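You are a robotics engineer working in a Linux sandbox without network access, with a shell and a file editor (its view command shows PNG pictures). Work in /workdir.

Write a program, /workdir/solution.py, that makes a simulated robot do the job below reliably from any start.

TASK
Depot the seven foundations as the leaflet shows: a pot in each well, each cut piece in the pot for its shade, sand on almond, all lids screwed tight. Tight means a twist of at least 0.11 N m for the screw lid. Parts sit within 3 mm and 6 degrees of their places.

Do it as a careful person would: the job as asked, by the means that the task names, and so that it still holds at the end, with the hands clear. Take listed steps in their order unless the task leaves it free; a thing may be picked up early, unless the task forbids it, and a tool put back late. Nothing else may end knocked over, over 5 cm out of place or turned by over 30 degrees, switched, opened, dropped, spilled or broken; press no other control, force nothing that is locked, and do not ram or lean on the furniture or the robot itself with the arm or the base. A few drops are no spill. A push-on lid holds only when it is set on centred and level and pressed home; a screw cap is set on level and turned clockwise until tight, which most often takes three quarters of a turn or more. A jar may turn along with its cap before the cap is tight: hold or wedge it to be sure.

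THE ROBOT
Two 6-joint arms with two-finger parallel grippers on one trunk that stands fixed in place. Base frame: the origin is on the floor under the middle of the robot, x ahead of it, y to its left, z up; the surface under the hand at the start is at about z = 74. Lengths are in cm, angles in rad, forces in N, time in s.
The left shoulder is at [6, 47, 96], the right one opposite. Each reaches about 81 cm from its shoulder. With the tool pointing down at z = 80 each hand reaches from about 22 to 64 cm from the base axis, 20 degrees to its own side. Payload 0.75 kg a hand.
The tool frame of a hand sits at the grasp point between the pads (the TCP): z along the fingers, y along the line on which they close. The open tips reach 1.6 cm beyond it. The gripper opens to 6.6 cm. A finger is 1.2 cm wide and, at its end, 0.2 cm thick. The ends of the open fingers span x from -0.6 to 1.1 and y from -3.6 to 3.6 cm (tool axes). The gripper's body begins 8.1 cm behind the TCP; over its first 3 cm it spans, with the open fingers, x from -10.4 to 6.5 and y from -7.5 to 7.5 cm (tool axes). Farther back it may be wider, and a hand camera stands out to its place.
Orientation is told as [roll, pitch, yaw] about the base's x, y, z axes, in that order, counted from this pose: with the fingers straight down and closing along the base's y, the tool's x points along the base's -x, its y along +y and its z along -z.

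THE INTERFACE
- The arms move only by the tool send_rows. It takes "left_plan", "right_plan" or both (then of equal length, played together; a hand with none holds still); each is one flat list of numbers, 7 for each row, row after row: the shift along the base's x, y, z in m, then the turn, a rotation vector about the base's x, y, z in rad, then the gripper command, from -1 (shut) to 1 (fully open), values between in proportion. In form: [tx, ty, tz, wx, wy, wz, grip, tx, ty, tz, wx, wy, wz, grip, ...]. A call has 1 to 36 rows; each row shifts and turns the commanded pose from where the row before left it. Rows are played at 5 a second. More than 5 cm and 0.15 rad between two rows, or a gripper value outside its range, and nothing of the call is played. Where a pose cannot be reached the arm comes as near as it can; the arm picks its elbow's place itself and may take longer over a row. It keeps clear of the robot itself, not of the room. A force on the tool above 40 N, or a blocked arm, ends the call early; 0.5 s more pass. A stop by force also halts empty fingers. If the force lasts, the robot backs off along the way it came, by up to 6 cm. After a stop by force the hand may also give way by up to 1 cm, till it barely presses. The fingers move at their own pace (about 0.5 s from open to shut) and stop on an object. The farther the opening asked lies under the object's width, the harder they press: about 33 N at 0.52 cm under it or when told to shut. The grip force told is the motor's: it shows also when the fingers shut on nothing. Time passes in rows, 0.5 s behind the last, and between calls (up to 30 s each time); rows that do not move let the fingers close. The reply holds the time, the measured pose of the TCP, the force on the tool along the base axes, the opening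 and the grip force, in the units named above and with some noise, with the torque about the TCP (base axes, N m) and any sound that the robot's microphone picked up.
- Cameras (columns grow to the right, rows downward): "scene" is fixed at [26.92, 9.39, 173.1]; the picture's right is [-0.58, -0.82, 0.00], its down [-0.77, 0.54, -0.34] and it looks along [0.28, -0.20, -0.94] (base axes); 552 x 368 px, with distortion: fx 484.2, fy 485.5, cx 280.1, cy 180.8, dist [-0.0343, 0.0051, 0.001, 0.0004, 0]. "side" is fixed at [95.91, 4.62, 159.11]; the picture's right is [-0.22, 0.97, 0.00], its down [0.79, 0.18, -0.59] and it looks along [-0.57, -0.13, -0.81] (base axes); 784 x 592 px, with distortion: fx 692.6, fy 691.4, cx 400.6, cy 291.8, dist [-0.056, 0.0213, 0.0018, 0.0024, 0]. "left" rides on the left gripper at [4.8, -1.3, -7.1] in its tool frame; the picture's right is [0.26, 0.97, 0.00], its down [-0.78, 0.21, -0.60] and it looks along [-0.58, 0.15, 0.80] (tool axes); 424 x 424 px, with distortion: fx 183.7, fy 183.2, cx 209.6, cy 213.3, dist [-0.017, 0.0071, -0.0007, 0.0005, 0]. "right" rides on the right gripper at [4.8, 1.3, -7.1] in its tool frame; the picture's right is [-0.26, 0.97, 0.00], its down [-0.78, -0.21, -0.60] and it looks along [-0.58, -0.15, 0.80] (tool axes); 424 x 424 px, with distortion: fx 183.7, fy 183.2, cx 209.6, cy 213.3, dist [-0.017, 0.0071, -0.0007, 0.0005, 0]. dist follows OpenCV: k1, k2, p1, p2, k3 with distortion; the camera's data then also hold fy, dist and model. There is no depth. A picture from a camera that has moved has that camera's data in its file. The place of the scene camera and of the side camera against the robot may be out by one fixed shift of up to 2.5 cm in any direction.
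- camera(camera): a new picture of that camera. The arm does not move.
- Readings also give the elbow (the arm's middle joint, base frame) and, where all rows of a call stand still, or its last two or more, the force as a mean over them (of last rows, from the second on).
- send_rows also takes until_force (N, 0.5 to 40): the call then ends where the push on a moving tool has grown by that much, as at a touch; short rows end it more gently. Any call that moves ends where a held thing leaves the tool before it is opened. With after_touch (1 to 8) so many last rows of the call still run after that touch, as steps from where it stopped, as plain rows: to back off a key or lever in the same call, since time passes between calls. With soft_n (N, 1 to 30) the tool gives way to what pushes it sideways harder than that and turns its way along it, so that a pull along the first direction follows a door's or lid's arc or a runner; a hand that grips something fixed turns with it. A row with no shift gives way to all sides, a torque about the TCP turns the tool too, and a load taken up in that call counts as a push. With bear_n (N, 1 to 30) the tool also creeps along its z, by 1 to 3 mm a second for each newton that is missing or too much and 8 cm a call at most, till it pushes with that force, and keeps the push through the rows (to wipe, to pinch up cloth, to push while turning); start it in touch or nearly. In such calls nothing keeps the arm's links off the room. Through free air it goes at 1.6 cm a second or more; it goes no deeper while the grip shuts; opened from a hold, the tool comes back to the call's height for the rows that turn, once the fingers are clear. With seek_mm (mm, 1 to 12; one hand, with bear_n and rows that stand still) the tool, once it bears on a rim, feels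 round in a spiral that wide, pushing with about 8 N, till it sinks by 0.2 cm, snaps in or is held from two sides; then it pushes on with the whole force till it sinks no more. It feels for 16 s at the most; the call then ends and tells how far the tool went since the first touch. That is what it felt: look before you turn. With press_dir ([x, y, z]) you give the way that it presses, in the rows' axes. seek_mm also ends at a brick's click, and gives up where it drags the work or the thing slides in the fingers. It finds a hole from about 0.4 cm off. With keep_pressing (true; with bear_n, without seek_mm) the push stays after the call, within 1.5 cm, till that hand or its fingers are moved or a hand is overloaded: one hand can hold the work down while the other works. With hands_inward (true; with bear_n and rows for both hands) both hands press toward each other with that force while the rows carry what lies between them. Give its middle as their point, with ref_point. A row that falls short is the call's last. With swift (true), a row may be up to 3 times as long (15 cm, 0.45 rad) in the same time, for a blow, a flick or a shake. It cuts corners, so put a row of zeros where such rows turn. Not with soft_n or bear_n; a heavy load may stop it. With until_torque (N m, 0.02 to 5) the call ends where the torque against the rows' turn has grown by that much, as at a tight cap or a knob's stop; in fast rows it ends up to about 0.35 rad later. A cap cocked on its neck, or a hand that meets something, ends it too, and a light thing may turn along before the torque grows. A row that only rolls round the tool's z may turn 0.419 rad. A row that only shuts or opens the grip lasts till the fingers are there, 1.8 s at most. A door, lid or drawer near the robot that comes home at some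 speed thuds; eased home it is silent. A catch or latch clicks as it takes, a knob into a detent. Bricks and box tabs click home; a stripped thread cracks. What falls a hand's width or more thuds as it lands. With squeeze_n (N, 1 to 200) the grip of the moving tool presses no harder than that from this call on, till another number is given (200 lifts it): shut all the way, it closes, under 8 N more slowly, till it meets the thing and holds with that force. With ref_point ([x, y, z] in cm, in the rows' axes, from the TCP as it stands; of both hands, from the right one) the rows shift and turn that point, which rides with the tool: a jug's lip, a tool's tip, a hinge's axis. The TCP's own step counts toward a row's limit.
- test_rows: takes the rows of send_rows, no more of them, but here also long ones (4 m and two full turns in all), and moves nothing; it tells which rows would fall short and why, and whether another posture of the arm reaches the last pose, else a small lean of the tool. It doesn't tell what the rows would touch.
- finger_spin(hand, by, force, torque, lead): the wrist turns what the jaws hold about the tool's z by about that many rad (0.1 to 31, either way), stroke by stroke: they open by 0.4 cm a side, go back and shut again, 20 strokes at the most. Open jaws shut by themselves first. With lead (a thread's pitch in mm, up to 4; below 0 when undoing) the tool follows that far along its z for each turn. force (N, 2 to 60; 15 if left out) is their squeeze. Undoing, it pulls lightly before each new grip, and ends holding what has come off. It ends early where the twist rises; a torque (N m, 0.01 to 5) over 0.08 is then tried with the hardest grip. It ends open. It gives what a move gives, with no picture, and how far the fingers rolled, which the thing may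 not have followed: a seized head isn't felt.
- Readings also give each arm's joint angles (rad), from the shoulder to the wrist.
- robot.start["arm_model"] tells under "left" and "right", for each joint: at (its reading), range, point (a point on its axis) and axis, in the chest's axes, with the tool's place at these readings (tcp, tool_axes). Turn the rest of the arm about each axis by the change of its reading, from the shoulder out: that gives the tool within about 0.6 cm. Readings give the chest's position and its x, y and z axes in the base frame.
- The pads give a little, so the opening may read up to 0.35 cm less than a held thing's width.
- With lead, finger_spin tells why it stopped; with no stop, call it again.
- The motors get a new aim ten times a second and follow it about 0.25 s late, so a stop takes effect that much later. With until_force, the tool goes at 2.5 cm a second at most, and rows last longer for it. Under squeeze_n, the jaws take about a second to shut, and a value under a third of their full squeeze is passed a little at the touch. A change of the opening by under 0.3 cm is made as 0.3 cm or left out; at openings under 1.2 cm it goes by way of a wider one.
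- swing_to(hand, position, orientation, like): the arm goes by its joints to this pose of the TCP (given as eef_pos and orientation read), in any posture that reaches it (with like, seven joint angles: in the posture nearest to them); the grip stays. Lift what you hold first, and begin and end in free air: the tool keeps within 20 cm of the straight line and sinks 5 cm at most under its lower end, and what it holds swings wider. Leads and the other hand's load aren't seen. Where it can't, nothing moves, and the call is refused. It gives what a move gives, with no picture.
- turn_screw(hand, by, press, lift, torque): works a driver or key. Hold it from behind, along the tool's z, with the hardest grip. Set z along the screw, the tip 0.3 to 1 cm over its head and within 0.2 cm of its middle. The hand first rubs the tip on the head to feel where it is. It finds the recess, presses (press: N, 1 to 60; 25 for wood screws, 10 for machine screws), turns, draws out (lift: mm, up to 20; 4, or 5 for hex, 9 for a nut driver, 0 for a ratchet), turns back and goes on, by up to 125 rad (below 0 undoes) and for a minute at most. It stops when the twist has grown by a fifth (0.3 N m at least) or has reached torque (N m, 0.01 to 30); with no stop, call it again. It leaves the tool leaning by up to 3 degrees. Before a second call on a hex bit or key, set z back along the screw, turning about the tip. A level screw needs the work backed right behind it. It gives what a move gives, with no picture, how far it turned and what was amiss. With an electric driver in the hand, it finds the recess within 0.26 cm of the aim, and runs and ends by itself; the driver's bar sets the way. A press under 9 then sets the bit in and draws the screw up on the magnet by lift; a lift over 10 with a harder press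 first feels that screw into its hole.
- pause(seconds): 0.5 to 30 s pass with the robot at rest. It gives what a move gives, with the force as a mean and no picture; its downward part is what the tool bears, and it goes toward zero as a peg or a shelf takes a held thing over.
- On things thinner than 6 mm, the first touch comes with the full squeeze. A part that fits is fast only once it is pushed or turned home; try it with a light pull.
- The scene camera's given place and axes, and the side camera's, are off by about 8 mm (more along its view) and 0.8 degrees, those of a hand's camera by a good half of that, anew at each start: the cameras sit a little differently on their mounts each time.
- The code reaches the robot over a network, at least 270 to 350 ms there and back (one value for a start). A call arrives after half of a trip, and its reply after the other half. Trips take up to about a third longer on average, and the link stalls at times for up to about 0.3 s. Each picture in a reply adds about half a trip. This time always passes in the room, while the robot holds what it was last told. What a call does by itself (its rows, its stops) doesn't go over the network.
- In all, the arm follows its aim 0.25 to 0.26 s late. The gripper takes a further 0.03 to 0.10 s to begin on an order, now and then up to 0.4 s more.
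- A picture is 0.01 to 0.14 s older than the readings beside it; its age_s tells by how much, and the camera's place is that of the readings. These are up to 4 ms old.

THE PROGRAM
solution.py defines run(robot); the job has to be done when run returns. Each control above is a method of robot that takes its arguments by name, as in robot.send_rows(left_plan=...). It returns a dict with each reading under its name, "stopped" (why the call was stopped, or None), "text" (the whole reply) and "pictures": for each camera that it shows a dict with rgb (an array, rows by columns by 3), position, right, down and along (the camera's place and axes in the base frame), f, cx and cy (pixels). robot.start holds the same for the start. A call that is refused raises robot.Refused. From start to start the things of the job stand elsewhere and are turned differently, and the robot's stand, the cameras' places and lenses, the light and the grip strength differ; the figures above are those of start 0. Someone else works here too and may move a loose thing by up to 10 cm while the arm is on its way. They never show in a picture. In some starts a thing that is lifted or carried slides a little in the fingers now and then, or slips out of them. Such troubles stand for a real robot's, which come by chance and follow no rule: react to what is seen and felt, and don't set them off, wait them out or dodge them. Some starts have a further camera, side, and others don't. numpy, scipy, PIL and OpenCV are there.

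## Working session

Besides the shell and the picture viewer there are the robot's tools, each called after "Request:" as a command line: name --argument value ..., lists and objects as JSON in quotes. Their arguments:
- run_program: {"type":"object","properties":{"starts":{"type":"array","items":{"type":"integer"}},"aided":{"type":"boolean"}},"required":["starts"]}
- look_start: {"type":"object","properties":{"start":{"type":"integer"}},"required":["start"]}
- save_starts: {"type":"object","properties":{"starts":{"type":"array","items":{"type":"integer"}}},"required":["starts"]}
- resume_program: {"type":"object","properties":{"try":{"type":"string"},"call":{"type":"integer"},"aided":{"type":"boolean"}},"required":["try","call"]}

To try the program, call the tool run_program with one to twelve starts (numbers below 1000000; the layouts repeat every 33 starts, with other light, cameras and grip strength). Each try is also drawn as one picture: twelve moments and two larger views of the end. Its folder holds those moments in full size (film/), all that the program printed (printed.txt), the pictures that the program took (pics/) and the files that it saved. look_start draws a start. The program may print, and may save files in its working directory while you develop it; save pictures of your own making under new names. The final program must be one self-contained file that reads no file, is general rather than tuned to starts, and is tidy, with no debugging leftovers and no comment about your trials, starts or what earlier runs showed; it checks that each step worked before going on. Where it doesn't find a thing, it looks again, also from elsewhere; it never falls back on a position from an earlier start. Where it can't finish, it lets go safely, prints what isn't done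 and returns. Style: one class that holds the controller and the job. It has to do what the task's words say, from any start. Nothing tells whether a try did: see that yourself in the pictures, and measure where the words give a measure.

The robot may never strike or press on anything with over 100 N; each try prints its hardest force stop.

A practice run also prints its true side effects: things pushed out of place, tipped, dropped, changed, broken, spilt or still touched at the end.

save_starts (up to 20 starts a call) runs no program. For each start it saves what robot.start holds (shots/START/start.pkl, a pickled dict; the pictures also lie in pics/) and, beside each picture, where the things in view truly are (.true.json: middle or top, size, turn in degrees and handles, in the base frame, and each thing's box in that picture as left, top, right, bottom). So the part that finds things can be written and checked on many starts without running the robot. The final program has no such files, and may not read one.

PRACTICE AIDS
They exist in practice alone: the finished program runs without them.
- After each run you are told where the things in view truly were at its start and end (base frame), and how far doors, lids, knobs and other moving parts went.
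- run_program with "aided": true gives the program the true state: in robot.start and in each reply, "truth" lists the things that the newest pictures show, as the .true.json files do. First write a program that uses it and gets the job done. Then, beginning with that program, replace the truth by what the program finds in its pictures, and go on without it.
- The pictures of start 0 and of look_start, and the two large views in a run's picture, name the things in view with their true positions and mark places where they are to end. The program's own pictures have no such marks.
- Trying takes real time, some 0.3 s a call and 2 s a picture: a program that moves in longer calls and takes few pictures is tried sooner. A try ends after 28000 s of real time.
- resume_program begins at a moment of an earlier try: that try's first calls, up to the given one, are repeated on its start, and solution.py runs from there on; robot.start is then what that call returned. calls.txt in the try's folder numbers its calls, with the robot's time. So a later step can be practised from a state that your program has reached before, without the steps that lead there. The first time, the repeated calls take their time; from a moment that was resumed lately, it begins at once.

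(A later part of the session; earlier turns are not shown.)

```bash
cd /workdir; cat src/c_ctl.py
```

```text
class Depotter:
    """Controls both arms and does the job."""

    def __init__(self, robot):
        self.robot = robot
        self.arms = [self.make_arm(name) for name in ("left", "right")]
        self.left, self.right = self.arms
        self.active = self.left
        self.things = [Record(kind=kind, pose=pose((STICK_X, y, PIECE_Z)), loose=True) for y, kind in zip(STICK_Y, PIECES)]
        self.wells = [Record(pose=pose((0, y, PALETTE_Z - WELL_DEPTH)), pot=None, pieces=[], lid=None, set_ons=0, turned=0.0, twists=[0.0], tight=False)
                      for y in WELL_Y]
        self.failed_grips = []

    # ------------------------------------------------------------ arm model

    def make_arm(self, name):
        start = self.robot.start
        shoulder = np.array(start["arm_model"][name]["point"][1]) + start["chest position"]
        arm = Record(name=name, shoulder=shoulder, base=pose(shoulder), grip=OPEN, held=None, parked=False,
                     mount=pose(MOUNT[name][:3], turn(MOUNT[name][3:])), errors=np.zeros(24),
                     error_covariance=np.diag(np.r_[ARM_ERROR, LOCAL_ERROR] ** 2),
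                     lag=np.r_[np.zeros(6), SAG, FRICTION_BAND, np.zeros(6)], balance=np.ones(3, np.float32),
                     lag_covariance=np.diag(np.r_[AIM_DOUBT, SAG_DOUBT, 0.3 * FRICTION_BAND, [0.003] * 6] ** 2))
        self.read(arm, start)
        arm.aim = forward(arm.q - self.lag_terms(arm.q, np.zeros(6)) @ arm.lag[6:])
        return arm

    @staticmethod
    def read(arm, reply):
        axes = Rotation.from_euler("xyz", reply[arm.name + "_orientation"]).as_matrix() @ DOWN
        arm.q = backward(pose(np.array(reply[arm.name + "_eef_pos"]) - arm.shoulder, axes))
        arm.width = reply[arm.name + "_gripper_width"]

    @staticmethod
    def tool(arm, q=None, errors=None):
        """True pose of the tool.  The errors are joint offsets and twists of the shoulder, the hand and the result."""
        offsets, shoulder, hand, local = (arm.errors if errors is None else errors).reshape(4, 6)
        return nudge(nudge(arm.base, shoulder) @ forward((arm.q if q is None else q) + offsets) @ nudge(np.eye(4), hand), local)

    @staticmethod
    def joints(arm, tool):
        offsets, shoulder, hand, local = arm.errors.reshape(4, 6)
        return backward(inv(nudge(arm.base, shoulder)) @ nudge(tool, -local) @ inv(nudge(np.eye(4), hand))) - offsets

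    @staticmethod
    def from_platform(arm, q):
        """Distance of the hand from the robot's shelf, as it is read and as it truly is."""
        hands = [carry(forward(angles), OPEN_HAND) + arm.shoulder for angles in (q, q + arm.errors[:6])]
        return above_block(np.concatenate(hands), PLATFORM, PLATFORM_Z).min()

    def reaches(self, arm, tool, reach=REACH):
        if norm(wrist_of(tool) - arm.base[:3, 3] - arm.errors[6:9]) > reach + 1.5:
            return False
        q = self.joints(arm, tool)
        return bool(norm(wrist_of(forward(q))) < reach and (q > JOINT_LOW).all() and (q < JOINT_HIGH).all()
                    and self.from_platform(arm, q) > 0.8)

    # ------------------------------------------------------------ motion

    @staticmethod
    def lag_terms(q, side):
        """How sag under the hand's weight, friction and drift add to each commanded joint angle."""
        heights = [carry(forward(q + step), -10 * Z)[2] for step in np.r_[np.zeros((1, 6)), 1e-4 * np.eye(6)]]
        return np.c_[np.diag((heights[0] - np.array(heights[1:])) / 1e-4), -np.diag(side), np.eye(6)]

    def learn_lag(self, arm, start, side):
        """Update the lag model, whose first part corrects the known aim, from where the joints came to rest."""
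        moved = arm.q - start
        side = np.where((side == 0) & (np.abs(moved) > 0.002), np.sign(moved), side)
        aimed = backward(arm.aim)
        by_aim = inv(jacobian(forward, aimed))
        by_aim[:, 3:] = by_aim[:, 3:] @ arm.aim[:3, :3]
        terms = np.c_[by_aim, self.lag_terms(arm.q, side)][side != 0]
        arm.lag_covariance[18:, 18:] += np.eye(6) * (0.003 ** 2 * norm(moved) + 0.0002 ** 2)
        noise = (0.002 ** 2 * np.eye(6) + by_aim @ AIM_JITTER @ by_aim.T)[side != 0][:, side != 0]
        surprise = (arm.q - aimed)[side != 0] - terms @ arm.lag
        size = surprise @ np.linalg.solve(terms @ arm.lag_covariance @ terms.T + noise, surprise)
        self.robot.stat("lag", arm.name, size, side, surprise, norm(moved))  #DBG
        if size > 60: print("      SHORT", round(size), surprise, side, "call", self.robot.n)  #DBG
        lost = np.diag(np.r_[2 * AIM_DOUBT, np.zeros(18)] ** 2) * (size > 60)
        arm.lag_covariance += lost
        gain = arm.lag_covariance @ terms.T @ inv(terms @ arm.lag_covariance @ terms.T + noise)
        arm.lag = arm.lag + gain @ surprise
        arm.lag_covariance = arm.lag_covariance - gain @ terms @ arm.lag_covariance + lost
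        arm.aim = shifted(arm.aim, arm.lag[:3]) @ pose(rotation=turn(arm.lag[3:6]))
        arm.lag[:6] = 0

    @staticmethod
    def lose_aim(arm):
        """After a stop the robot goes on from about where it is."""
        arm.aim = forward(arm.q)
        arm.lag_covariance[:6, :6] += np.diag((2 * AIM_DOUBT) ** 2)

    def play(self, arm, path, width=None, hold=0, then=None, free=True, lead=True, **options):
        """Follow a list of joint vectors, leading each joint by its lag, and stand for hold rows.

        The fingers go to width on the way and to then at the end.  Free tells that the hand touches nothing.
        """
        arm.grip = arm.grip if width is None else min(width, OPEN)
        start, here, side, rows = arm.q, arm.q, np.zeros(6), []
        before = self.tool(arm)
        for q in path:
            moving = np.abs(q - here) > 0.0007
            side, here = (np.where(moving, np.sign(q - here), side), np.where(moving, q, here)) if lead else (side, q)
            step = twist_between(arm.aim, forward(here - self.lag_terms(here, side) @ arm.lag[6:]))
            count = int(max(norm(step[:3]) / 4.8, norm(step[3:]) / 0.145)) + 1
            row = np.round(step / count / ROW_UNITS, 4)
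            rows += [[*row, 2 * arm.grip / OPEN - 1]] * count
            arm.aim = nudge(arm.aim, count * row * ROW_UNITS)
        arm.grip = arm.grip if then is None else min(then, OPEN)
        rows += [[0] * 6 + [2 * arm.grip / OPEN - 1]] * max(hold, not rows)
        for first in range(0, len(rows), 36):
            plan = [float(value) for row in rows[first:first + 36] for value in row]
            arm.reply = self.robot.send_rows(**{arm.name + "_plan": plan}, **options)
            if arm.reply["stopped"]:
                break
        self.read(arm, arm.reply)
        self.forget_local_error(arm, twist_between(before, self.tool(arm)))
        stop = arm.reply["stopped"] or ""
        if stop:
            print("      STOPPED", stop[:150], arm.width, "call", self.robot.n)  #DBG
            self.lose_aim(arm)
        elif free and hold:
            self.learn_lag(arm, start, side)
        if arm.held and (stop or arm.width < arm.held.kind.width - 0.6):
            raise Lost(arm.held)
        if stop and "until_torque" not in options:
            raise Lost(None)

    @staticmethod
    def forget_local_error(arm, travel):
        keep = np.r_[np.ones(18), np.full(6, np.exp(-norm(travel[:3]) / 15 - norm(travel[3:]) / 1.0))]
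        arm.errors = arm.errors * keep
        arm.error_covariance = arm.error_covariance * np.outer(keep, keep)
        arm.error_covariance[18:, 18:] += np.diag(LOCAL_ERROR ** 2 * (1 - keep[18:] ** 2))

    @staticmethod
    def fractions(twist, step, ease):
        """Stations along a stretch, closer together toward its end if it is to be eased."""
        length = max(norm(twist[:3]) / step, norm(twist[3:]) / (0.035 * step))
        stations = np.linspace(0, 1, int(length * (1.6 if ease else 1)) + 2)[1:]
        return np.sin(stations * np.pi / 2) if ease else stations

    def line(self, arm, targets, step=2.0, start=None):
        """Joint path along straight lines through the target poses."""
        path, start = [], self.tool(arm) if start is None else start
        for index, target in enumerate(targets):
            twist = twist_between(start, target)
            if norm(twist) < 1e-6:
                continue
            path += [self.joints(arm, nudge(start, part * twist))
                     for part in self.fractions(twist, step, index == len(targets) - 1)]
            start = target
        return path

    def sweep(self, arm, start, end, step=3.6):
        """Joint path between two poses on which the wrist goes straight."""
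        first, last = self.joints(arm, start), self.joints(arm, end)
        wrists = wrist_of(forward(first)), wrist_of(forward(last))
        size = np.r_[wrists[1] - wrists[0], np.abs(last - first)[3:].max(), 0, 0]
        return [np.r_[arm_angles(wrists[0] + part * size[:3]), (first + part * (last - first))[3:]]
                for part in self.fractions(size, step, True)]

    def move(self, arm, *targets, step=2.0, **options):
        self.play(arm, self.line(arm, targets, step), **options)

    def settle(self, arm, target, level, height, angle, tries=6, free=True):
        """Bring the fingertips to the target within the given limits, moving as few joints as will do."""
        limits = np.array([level, level, height, angle, angle, angle])
        for _ in range(tries):
            error = twist_between(self.tool(arm) @ pose(TIP), target @ pose(TIP)) / limits
            if np.abs(error).max() < 1:
                return True
            effect = jacobian(lambda q: self.tool(arm, q) @ pose(TIP), arm.q) / limits[:, None]
            for joints in ([3, 4, 5], [2, 3, 4, 5], [0, 2, 3, 4, 5], [0, 1, 2, 3, 4, 5]):
                step = np.linalg.lstsq(effect[:, joints], error, rcond=None)[0]
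                if np.abs(effect[:, joints] @ step - error).max() < 0.7:
                    break
            self.robot.stat("settle", arm.name, error * limits, joints)  #DBG
            self.play(arm, [arm.q + np.eye(6)[:, joints] @ step], hold=2, free=free)
        return False

    def reach_step(self, arm, miss):
        """The turns of the forearm and the wrist that shift what is held sideways, and that of the shoulder for its height."""
        effect = jacobian(lambda q: self.tool(arm, q) @ arm.hold, arm.q)
        return np.linalg.solve(effect[:2, 3:5], miss[:2]), miss[2] / effect[2, 1]

    def ease(self, arm, goal, level, height, tries, check=None):
        """Let the joints creep till the held thing's foot is at the goal, sinking only while it is well centred.

        The wrist centres it and the shoulder, pushed a little harder each time, sets its height.  Now and then
        check may measure anew.  Returns the joints at which the arm then rests, or None.
        """
        rest, push = arm.q.copy(), 0.0
        for count in range(tries):
            if check and count % 8 == 7:
                check()
            miss = goal - self.held_pose(arm)[:3, 3]
            self.robot.stat("ease", arm.name, miss, arm.q, push)  #DBG
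            if norm(miss[:2]) < level and abs(miss[2]) < height and count >= 2:
                return rest
            if norm(miss) > 1:
                break
            step, sink = self.reach_step(arm, miss)
            wanted = abs(miss[2]) > 0.9 * height and (miss[2] > 0 or norm(miss[:2]) < max(1.3 * level, -miss[2] - 0.15))
            if wanted:
                push = np.sign(sink) * (max(np.sign(sink) * push, 0.7 * arm.lag[13]) + 0.0003 + 0.1 * abs(sink))
            rest[3:5] += 0.3 * step
            self.play(arm, [rest + (push if wanted else push / 2) * np.eye(6)[1]], free=False, lead=False)
            push, rest[1] = push - (arm.q[1] - rest[1]), arm.q[1]
        return None

    def room(self, points, ignore=()):
        """Least distance of the points from all that stands on the table.  The leaflet is never close beside a thing."""
        beside = [4.5 - norm(points - thing.pose[:3, 3], axis=1) for thing in ignore if thing]
        gaps = [above_block(points, RACK, RACK_Z), np.max([from_leaflet(points), *beside], 0)]
        gaps += [above_post(points, np.array([STICK_X, y]), STICK_RADIUS, STICK_Z) for y in STICK_Y]
        gaps += [from_thing(points, thing.kind, thing.pose) for thing in self.things
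                 if not any(thing is other for other in ignore)]
        return float(np.min(gaps))

    @staticmethod
    def headroom(points):
        """Least height of the points above the table, the mat and the palette."""
        return float(np.min([points[:, 2] - TABLE_Z, above_block(points, MAT, MAT_Z),
                             above_block(points, np.add(PALETTE, (-0.7, 0.7, -0.7, 0.7)), PALETTE_Z)]))

    def load_points(self, arm):
        points = hand_points(arm.width)
        return np.r_[points, hull_of(arm.held.kind, arm.hold)] if arm.held else points

    def travel(self, arm, target, **options):
        """Go to a pose in free air by the lowest way that clears everything."""
        start, points = self.tool(arm), self.load_points(arm)

        def clearance(q):
            swept = carry(self.tool(arm, q), points)
            return min(self.room(swept, [arm.held]), self.headroom(swept), self.from_platform(arm, q))

        at_ends = min(clearance(arm.q), clearance(self.joints(arm, target)))
        for rise in (0, 2, 4, 6, 8, 11, 14):
            height = min(start[2, 3], target[2, 3]) + rise
            first, last = (self.within_reach(arm, shifted(end, max(height - end[2, 3], 0) * Z)) for end in (start, target))
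            if all(clearance(q) > min(1.5, at_ends + rise / 2 - 0.1) for q in self.sweep(arm, first, last, 1.5)):
                break
        path = self.line(arm, [first]) + self.sweep(arm, first, last) + self.line(arm, [target], start=last)
        self.play(arm, path, **{"hold": 2, **options})

    def within_reach(self, arm, tool):
        """The pose, drawn toward the shoulder if it lies too far out."""
        outward = wrist_of(tool) - arm.base[:3, 3] - arm.errors[6:9]
        return shifted(tool, -outward * max(1 - (REACH + 0.5) / norm(outward), 0) * (1, 1, 0))

    # ------------------------------------------------------------ calibration

    def picture(self, name):
        return make_view(self.robot.camera(camera=name)["pictures"][name])

    def hand_view(self, arm, view=None, q=None):
        """The hand camera's picture at its pose in the work frame, with the fingers masked."""
        view = view or self.picture(arm.name)
        view = hide(altered(view, pose=arm.mount, rgb=view.rgb * arm.balance), finger_hulls(arm.width), 2)
        return altered(view, pose=self.tool(arm, q) @ arm.mount)

    def doubt(self, arm, q=None):
        """How the tool's pose depends on the arm's errors, and its covariance."""
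        sensitivity = jacobian(lambda errors: self.tool(arm, q, errors), arm.errors)
        return sensitivity, sensitivity @ arm.error_covariance @ sensitivity.T

    def correct(self, arm, fit, q=None, slack=spread(0.01, 0.0005)):
        """Update the arm's errors from the fit, about the TCP, of a body whose place is known."""
        sensitivity, covariance = self.doubt(arm, q)
        noise = inv(fit.information + inv(spread(10.0, 1.0)))
        gain = arm.error_covariance @ sensitivity.T @ inv(covariance + noise + slack)
        arm.errors = arm.errors - gain @ noise @ fit.evidence
        arm.error_covariance = arm.error_covariance - gain @ sensitivity @ arm.error_covariance

    def register(self, arm, view, q=None, search=False):
        """Correct the arm's model by where the view shows the fixture.  Returns the corrected view."""
        covariance, pivot = self.doubt(arm, q)[1], self.tool(arm, q)[:3, 3]
        if search:
            found = search_fixture(view, np.zeros(2), 9, np.radians([-6, -3, 0, 3, 6]), np.radians([-4, 0, 4]))
            fit = fit_edges([view], fixture_edges, found.pose, spread(2.0, 0.08), (2, 1.5), pivot)
            fit.evidence = fit.information @ twist_between(pose(pivot), fit.pose @ pose(pivot))
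        else:
            bare = hide(view, [hull_of(thing.kind, self.tool(arm) @ arm.hold if thing is arm.held else thing.pose)
                               for thing in self.things])
            doubt = 25 * np.sqrt(np.trace(covariance[:3, :3])) + 200 * np.sqrt(np.trace(covariance[3:, 3:]))
            reaches = [reach for reach in (10, 7, 5, 4) if reach < 2 * doubt] + [3, 2, 1.5]
            fit = fit_edges([bare], fixture_edges, np.eye(4), 4 * covariance, reaches, pivot)
        view.fit = fit  #DBG
        if fit.matched >= (150 if search else 30) and fit.share >= (0.6 if search else 0.45):
            self.correct(arm, fit, q)
        return altered(view, pose=self.tool(arm, q) @ arm.mount)

    def look(self, arm):
        return self.register(arm, self.hand_view(arm))

    def find_fixture(self):
        """Set the work frame from a fixed camera."""
        for name in ("scene", "side"):
            if name in self.robot.start["pictures"]:
                view = self.picture(name)
                fit = search_fixture(view, np.array([48.0, 0.0]), 28, np.radians(np.arange(-45, 46, 3)), [0])
                if fit.share > 0.4:
                    yaw = np.arctan2(fit.pose[1, 0], fit.pose[0, 0])
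                    work = pose(carry(fit.pose, PALETTE_Z * Z) * (1, 1, 0), turn(yaw * Z))
                    for arm in self.arms:
                        arm.base = inv(work) @ pose(arm.shoulder)
                    return altered(view, pose=inv(fit.pose) @ view.pose)

    def park(self, arm):
        if not arm.parked:
            self.travel(arm, arm.base @ pose((28, 0, 2), DOWN), hold=0)
            arm.parked = True

    def take_turn(self, arm):
        """Clear the table for this arm."""
        self.park(self.right if arm is self.left else self.left)
        self.active, arm.parked = arm, False

    def survey_poses(self, arm):
        """Poses from which the hand camera sees the fixture and this arm's half of the table."""
        side = 1 if arm is self.left else -1
        for x, y, z, yaw, lean in ((-13, 9, 93, 0, 0), (-17, 8, 90, -45, 10), (-8, 12, 88, -80, 10), (-4, 22, 92, -90, 0),
                                   (-19, 27, 93, -15, 0), (-4, 29, 93, -15, 0), (8, 27, 94, -20, 15), (-3, 12, 86, -10, 15)):
            options = (pose((x - back, side * (y + back), z), pointing(np.radians(side * yaw), np.radians(lean)))
                       for back in range(15))
            yield next(tool for tool in options if self.reaches(arm, tool))

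    def calibrate(self, arm):
        """Tour the survey poses; find the camera's mount from the fingers and the arm's errors from the fixture."""
        self.take_turn(arm)
        shots = []
        for target in self.survey_poses(arm):
            self.play(arm, self.sweep(arm, self.tool(arm), target), width=OPEN, hold=3)
            shots.append((self.picture(arm.name), arm.q))
        fingers = find_fingers([view for view, _ in shots], arm.mount)
        arm.mount = inv(fingers.pose) @ arm.mount
        print(arm.name, "fingers", fingers.matched, round(fingers.share, 2), end=" | ")  #DBG
        for index, (view, q) in enumerate(shots):
            self.forget_local_error(arm, np.full(6, 100.0))
            view = self.register(arm, self.hand_view(arm, view, q), q, search=index < 3)
            print(view.fit.matched, round(view.fit.share, 2), end="; " if index < 7 else "\n")  #DBG
        self.forget_local_error(arm, np.full(6, 100.0))
        arm.balance = white_balance([self.hand_view(arm, view, q) for view, q in shots])
        return [self.hand_view(arm, view, q) for view, q in shots]
```

```bash
cd /workdir; sed -n 1,330p src/d_job.py
```

```text
    # ------------------------------------------------------------ finding things

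    def of_kind(self, kind):
        return [thing for thing in self.things if thing.kind is kind]

    def missing(self, kind):
        return len(self.of_kind(kind)) < kind.count

    def discover(self, views, kind, on_fixture=False):
        """Add what the views show of a kind and is not yet known."""
        known = [STICK_HULL + (STICK_X, y, 0) for y in STICK_Y] + [hull_of(thing.kind, thing.pose) for thing in self.things]
        for fit in detect([hide(view, known, 1) for view in views], kind, on_fixture):
            gaps = [norm(thing.pose[:2, 3] - fit.pose[:2, 3]) - 0.35 * (thing.kind.width + kind.width) for thing in self.things]
            if self.missing(kind) and min(gaps) > 0:
                self.things.append(Record(kind=kind, pose=fit.pose, loose=True))
                print("found", kind.name, fit.pose[:3, 3].round(1), round(np.degrees(tilt_of(fit.pose))), round(fit.score, 2), round(fit.vote, 2))  #DBG

    def vantages(self, arm, point):
        """Poses from which the hand camera sees the table about a point."""
        facing = self.bearing(arm, point)
        for ahead, yaw in ((-6, 0), (0, 0.9), (6, 0), (0, -0.9)):
            spot = point + turn(facing * Z) @ (ahead * X)
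            tool = self.within_reach(arm, pose((*spot[:2], 91), pointing(facing + yaw, 0)))
            if self.reaches(arm, tool, REACH + 1) and self.room(carry(tool, hand_points(OPEN))) > 1.5:
                yield tool

    def tour(self, arm, targets):
        self.take_turn(arm)
        views = []
        for target in targets:
            self.travel(arm, target, width=OPEN)
            views.append(self.look(arm))
            self.note("tour", views[-1])  #DBG
        return views

    def search(self, kind, near=None):
        """Look for missing things of a kind: about the given place, then over the whole table."""
        tours = [] if near is None else [(self.active, self.vantages(self.active, near))]
        for arm in sorted(self.arms, key=lambda arm: arm is not self.active):
            side = 1 if arm is self.left else -1
            for spot in ((-14, 8), (-8, 30), (14, 32)):
                tours.append((arm, self.vantages(arm, np.array([spot[0], side * spot[1], MAT_Z]))))
        for arm, targets in tours:
            if self.missing(kind):
                print("search", kind.name, arm.name)  #DBG
                self.discover(self.tour(arm, targets), kind, near is not None)

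    def prepare(self):
        self.find_fixture()
        views = self.calibrate(self.left) + self.calibrate(self.right)
        for view in views: self.note("survey", view)  #DBG
        for kind in (POT, LID):
            self.discover(views, kind)
        for kind in (POT, LID):
            self.search(kind)

    # ------------------------------------------------------------ planning

    @staticmethod
    def bearing(arm, point):
        return np.arctan2(point[1] - arm.base[1, 3], point[0] - arm.base[0, 3])

    def stretch(self, arm, tool):
        return norm(wrist_of(forward(self.joints(arm, tool))))

    def comfort(self, arm, tool, opening, ignore, reach=REACH):
        """How well the hand fits into this pose, or None if it does not."""
        if any((np.abs(twist_between(tool, failed)) < (1, 1, 1, 0.3, 0.3, 0.3)).all() for failed in self.failed_grips):
            return None
        if not (self.reaches(arm, tool, reach - 0.4) and self.reaches(arm, shifted(tool, 3.5 * Z))):
            return None
        hand = carry(tool, hand_points(opening))
        room, headroom = self.room(hand, ignore), self.headroom(hand)
        if room < 0.25 or headroom < 0.03:
            return None
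        spin, strain = self.joints(arm, tool)[5], max(self.stretch(arm, tool) - STEADY_REACH, 0)
        return min(room, 1.2) + 3 * min(headroom, 0.4) - abs(np.sin(spin)) - 0.3 * abs(spin) - 0.6 * strain

    def stance(self, arm, kind, frame, lean, opening, ignore, reach=REACH):
        """The best yaw of the hand about a thing in this pose, or None."""
        options = [(self.comfort(arm, frame @ grip_pose(kind, yaw, lean), opening, ignore, reach), yaw) for yaw in kind.turns]
        return max((option for option in options if option[0] is not None), default=(None, None))[1]

    def plan(self, arm, thing, start, goal, leans, reach, ignore):
        """The easiest way for the arm to take the thing from the start to the goal, or None.

        Its effort grows with the lean's place in the list and with the arm's stretch at the start.
        """
        kind, ignore, plans = thing.kind, [thing, *ignore], []
        for rank, lean in enumerate(leans):
            give = self.stance(arm, kind, goal, lean, kind.width + 0.8, ignore, reach)
            take = None if give is None else self.stance(arm, kind, start, lean, kind.width + 1.4, ignore)
            if take is not None:
                strain = max(self.stretch(arm, start @ grip_pose(kind, take, lean)) - FIRM_REACH + 0.5, 0)
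                effort = rank + 2 * strain
                plans.append(Record(arm=arm, thing=thing, lean=lean, yaw=take, skew=np.eye(4), relay=False, effort=effort,
                                    cost=effort + self.stretch(arm, goal @ grip_pose(kind, give, lean)) / 3,
                                    goal=goal @ pose(rotation=turn((give - take) * Z))))
                if not strain:
                    break
        return min(plans, key=lambda plan: plan.cost, default=None)

    def best_plan(self, thing, start, goal, fine=False, ignore=()):
        """The easier plan of the two arms.  Fine work is done with the camera overhead and the arm well bent."""
        leans, reach = (OVERHEAD, STEADY_REACH if thing.kind is LID else REACH) if fine else (UPRIGHT, REACH)
        plans = [self.plan(arm, thing, start, goal, leans, reach, ignore) for arm in self.arms]
        return min(filter(None, plans), key=lambda plan: plan.cost, default=None)

    def free_spots(self, thing):
        """Free places on the mat in front of the palette, those best reached by both arms first."""
        spots = [np.array([x, y, MAT_Z]) for x in (-12.3, -10.5, -8.7) for y in np.arange(-24, 24.1, 1.5)]
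        spots = [spot for spot in spots if self.room(spot[None] + 0.5 * Z, [thing]) > 4.2]
        return sorted(spots, key=lambda spot: max(norm(spot - arm.base[:3, 3]) for arm in self.arms))

    def relay_plan(self, thing, goal, fine, ignore):
        """A plan to set the thing down where it can be taken on to the goal.  Its cost is the larger of the two.

        A pot that cannot be gripped squarely is gripped askew; the closing fingers turn it.
        """
        plans = []
        for skew in (pose(rotation=turn(angle * Z)) for angle in ((0, 0.35, -0.35) if thing.kind is POT else (0,))):
            for spot in self.free_spots(thing)[:24:3]:
                first = self.best_plan(thing, thing.pose @ skew, pose(spot, turn(np.pi / 4 * Z)))
                second = first and self.best_plan(thing, first.goal, goal, fine, ignore)
                if second:
                    plans.append((first.cost + second.cost, altered(first, cost=max(first.cost, second.cost), skew=skew, relay=True)))
            if plans:
                return min(plans, key=lambda option: option[0])[1]
        return None

    def choose(self, thing, goal, ignore):
        """The direct plan, unless it is much easier to set the thing down on the way and grip it anew."""
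        fine = thing.kind is not POT
        plan = self.best_plan(thing, thing.pose, goal, fine, ignore)
        aslant = fine and tilt_of(thing.pose) > 0.06
        if plan is None or aslant or plan.effort > 8.5:
            relay = self.relay_plan(thing, goal, fine, ignore)
            if relay and (plan is None or aslant or relay.cost < plan.cost - 2.5):
                print("relay", relay.goal[:3, 3], plan and np.degrees(plan.lean), relay.skew[1, 0])  #DBG
                return relay
        return plan

    def fetch(self, kind, goal, side, ignore=()):
        """Take up the loose thing that lies farthest to the given side, in a grip that suits the goal."""
        if not any(thing.loose for thing in self.of_kind(kind)):
            self.search(kind)
        loose = sorted((thing for thing in self.of_kind(kind) if thing.loose), key=lambda thing: -side * thing.pose[1, 3])
        for thing in loose:
            for _ in range(4):
                plan = self.choose(thing, goal, ignore)
                if plan is None:
                    break
                if self.pick(plan):
                    if not plan.relay:
                        return plan
                    self.put_down(plan.arm, plan.goal)
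        raise Lost(loose[0] if loose else None)

    # ------------------------------------------------------------ taking and letting go

    def sight(self, arm, thing):
        """Measure a thing that lies right before the hand.  A piece on its stick is a landmark instead."""
        kind, view = thing.kind, self.look(arm)
        if on_stick(thing):
            fit = refine(view, kind, thing.pose, spread(0.25, 1e-3), 0.4, self.tool(arm)[:3, 3])
        else:
            fit = measure([view], kind, thing.pose[:3, 3], 0.8)
        print("   sight", round(fit.score, 2), fit.pose[:3, 3] - thing.pose[:3, 3], view.fit.matched)  #DBG
        self.note("sight", view, kind, fit.pose)  #DBG
        if fit.score < kind.clear:
            raise Lost(thing)
        if on_stick(thing):
            self.correct(arm, fit, slack=LANDMARK_SLACK)
        else:
            change = yaw_of(thing.pose) - yaw_of(fit.pose)
            change = np.round(change / (np.pi / 2)) * np.pi / 2 if kind is POT else change
            thing.pose = fit.pose @ pose(rotation=turn(change * Z))

    def close(self, arm, kind):
        """Shut the fingers gently while the arm stays as it is.  Returns whether they hold such a thing."""
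        self.play(arm, [arm.q], then=0, hold=1, free=False, squeeze_n=kind.squeeze)
        for _ in range(3):
            if arm.reply[arm.name + "_grip_force"] < 0.5 * kind.squeeze:
                self.play(arm, [], hold=2, free=False)
        return -0.3 < arm.width - kind.width < 0.12

    def pick(self, plan):
        """Grip the thing and lift it.  Returns False if the grip fails or, seen from near by, does not suit."""
        arm, thing, kind = plan.arm, plan.thing, plan.thing.kind
        print("pick", kind.name, arm.name, round(np.degrees(plan.lean)), thing.pose[:3, 3].round(1), "call", self.robot.n)  #DBG
        grip, tilt = plan.skew @ grip_pose(kind, plan.yaw, plan.lean), tilt_of(thing.pose)
        self.take_turn(arm)
        self.travel(arm, shifted(thing.pose @ grip, (kind.height + 1.3) * Z), width=kind.width + 2.9)
        self.sight(arm, thing)
        tool = thing.pose @ grip
        if tilt_of(thing.pose) > tilt + 0.1 or self.comfort(arm, tool, kind.width + 1.4, [thing], REACH + 0.4) is None:
            print("   replan")  #DBG
            return False
        descent = self.line(arm, [shifted(tool, (kind.height - kind.grip_height + 0.6) * Z), tool], 1.5)
        self.play(arm, [arm.q] * 3 + descent, width=kind.width + 1.4, hold=2)
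        arrived = norm(twist_between(self.tool(arm), tool)[:3]) < 0.7
        if arrived:
            self.settle(arm, tool, 0.1, 0.1, 0.02)
        if not (arrived and self.close(arm, kind)):
            print("   NO GRIP", arrived, arm.width, twist_between(self.tool(arm), tool)[:3])  #DBG
            self.failed_grips.append(tool)
            self.back_off(arm, kind.width)
            return False
        print("   grip", arm.width, arm.reply[arm.name + "_grip_force"], twist_between(self.tool(arm), tool)[:3], round(self.stretch(arm, tool), 1))  #DBG
        arm.held, arm.hold = thing, inv(self.tool(arm)) @ thing.pose @ plan.skew
        arm.hold[1, 3] -= middle_of(kind, arm.hold)[1]
        arm.grasp = arm.hold
        self.move(arm, shifted(self.tool(arm), 2.0 * Z), hold=2)
        if kind is POT:
            self.check_hold(arm)
        return True

    def check_hold(self, arm):
        """Measure how the held thing sits in the fingers.  Returns the view."""
        view, kind = self.look(arm), arm.held.kind
        grasp = self.tool(arm) @ arm.grasp
        doubt = spread(0.15, 0.03) if kind is POT else spread((0.15, 0.15, 0.005), 0.002)
        fit = refine(view, kind, grasp, doubt, 0.4)
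        print("   hold", round(fit.score, 2), fit.twist, view.fit.matched, view.fit.twist[:3])  #DBG
        self.note("hold", view, kind, fit.pose, grasp)  #DBG
        if fit.score > kind.clear:
            arm.hold = inv(self.tool(arm)) @ fit.pose
        return view

    def held_pose(self, arm):
        return self.tool(arm) @ arm.hold

    def bring(self, arm, goal, height):
        """Carry the held thing to the given height above the goal."""
        self.travel(arm, shifted(goal, height * Z) @ inv(arm.hold))

    def let_go(self, arm, rest=None, rise=3.0):
        thing, arm.held = arm.held, None
        thing.pose = self.held_pose(arm)
        self.play(arm, [arm.q if rest is None else rest], width=thing.kind.width + 0.7, free=False, lead=False)
        if arm.width < thing.kind.width + 0.3:
            self.play(arm, [], free=False)
        print("   let go", twist_between(thing.pose, self.held_pose(arm)), arm.width, arm.reply[arm.name + "_grip_force"])  #DBG
        self.note("open", self.hand_view(arm), thing.kind, self.held_pose(arm))  #DBG
        self.move(arm, shifted(self.tool(arm), rise * Z), hold=2)

    def put_down(self, arm, goal):
        thing = arm.held
        self.bring(arm, goal, 1.5)
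        self.check_hold(arm)
        self.move(arm, shifted(goal, -0.1 * Z) @ inv(arm.hold), step=0.7, hold=1, free=False)
        self.let_go(arm)
        thing.pose = resting(thing.kind, thing.pose[:3, 3], yaw_of(thing.pose))

    def set_aside(self, plan):
        """Put the held thing down on the nearest free place of the mat that this grip can reach."""
        arm, thing = plan.arm, plan.thing
        self.move(arm, shifted(self.tool(arm), 2.0 * Z), hold=2)
        for spot in sorted(self.free_spots(thing), key=lambda spot: norm(spot - self.tool(arm)[:3, 3])):
            yaw = self.stance(arm, thing.kind, pose(spot), plan.lean, thing.kind.width + 0.8, [thing])
            if yaw is not None:
                return self.put_down(arm, pose(spot, turn((yaw - plan.yaw) * Z)))
        raise Lost(thing)

    def back_off(self, arm, width):
        """Open the fingers beyond the width and draw the hand up."""
        arm.held = None
        self.play(arm, [arm.q], then=max(arm.width, width) + 0.7, hold=1, free=False)
        self.move(arm, self.within_reach(arm, shifted(self.tool(arm), 4 * Z)), hold=2)

    def recover(self, thing):
        """Clear the hand and look for the thing that was lost.  A piece found nowhere else may still be on its stick."""
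        arm, carried = self.active, self.active.held is not None
        print("LOST", thing and thing.kind.name, "held" if arm.held else "", self.tool(arm)[:3, 3], "call", self.robot.n)  #DBG
        self.failed_grips = []
        if carried:
            arm.held.pose = self.held_pose(arm)
        self.back_off(arm, thing.kind.width if thing else 0)
        if thing:
            self.things = [other for other in self.things if other is not thing]
            self.search(thing.kind, thing.pose[:3, 3])
            if self.missing(thing.kind) and not carried and on_stick(thing):
                self.things.append(thing)

    # ------------------------------------------------------------ pots

    def insert_pot(self, arm, goal):
        """Dip one corner into the well, push it into the well's corner, then level the pot and lower it."""
        inward = np.sign(arm.base[:3, 3] - goal[:3, 3]) * (1, 1, 0)
        corner = goal[:3, 3] + POT_HALF * inward

        def slanted(slant, push, height):
            frame = nudge(goal, np.r_[push * inward + height * Z, slant * np.cross(Z, inward)], corner)
            return frame @ inv(arm.hold)

        self.travel(arm, slanted(0.1, -0.25, WELL_DEPTH + 0.9))
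        view = self.look(arm)
        self.note("over", view, POT, self.held_pose(arm))  #DBG
        self.move(arm, slanted(0.1, -0.25, WELL_DEPTH + 0.2), hold=2)
        self.settle(arm, slanted(0.1, -0.25, WELL_DEPTH + 0.2), 0.12, 0.15, 0.02)
        for stage in ((0.1, -0.25, WELL_DEPTH - 0.5), (0.1, 0.25, WELL_DEPTH - 0.6), (0, 0.2, -0.1), (0, 0, -0.2)):
            self.move(arm, slanted(*stage), step=0.4, hold=1, free=False)
        error = twist_between(goal, self.held_pose(arm))
        print("   inserted", error)  #DBG
        return error[2] < 0.3

    @staticmethod
    def find_neck(views, frame):
        """Fit the neck of a pot that stands in its well."""
        return fit_edges([tinted(view, POT) for view in views], neck_edges, frame, spread((0.06, 0.06, 0.03), 0.003), (2, 1.5, 1.5), least=1.0)

    def place_pot(self, well):
        plan = self.fetch(POT, well.pose, -1)
        arm, pot = plan.arm, plan.thing
        if not self.insert_pot(arm, plan.goal):
            self.set_aside(plan)
            return False
        self.let_go(arm)
        view = self.look(arm)
        fit = self.find_neck([view], well.pose)
        print("   neck", round(fit.share, 2), fit.matched, fit.twist[:2])  #DBG
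        self.note("placed", view, POT, fit.pose)  #DBG
        pot.pose, pot.loose, well.pot = fit.pose, False, pot
        return True

    # ------------------------------------------------------------ pieces

    @staticmethod
    def find_face(views, kind, frame, pivot=None):
```

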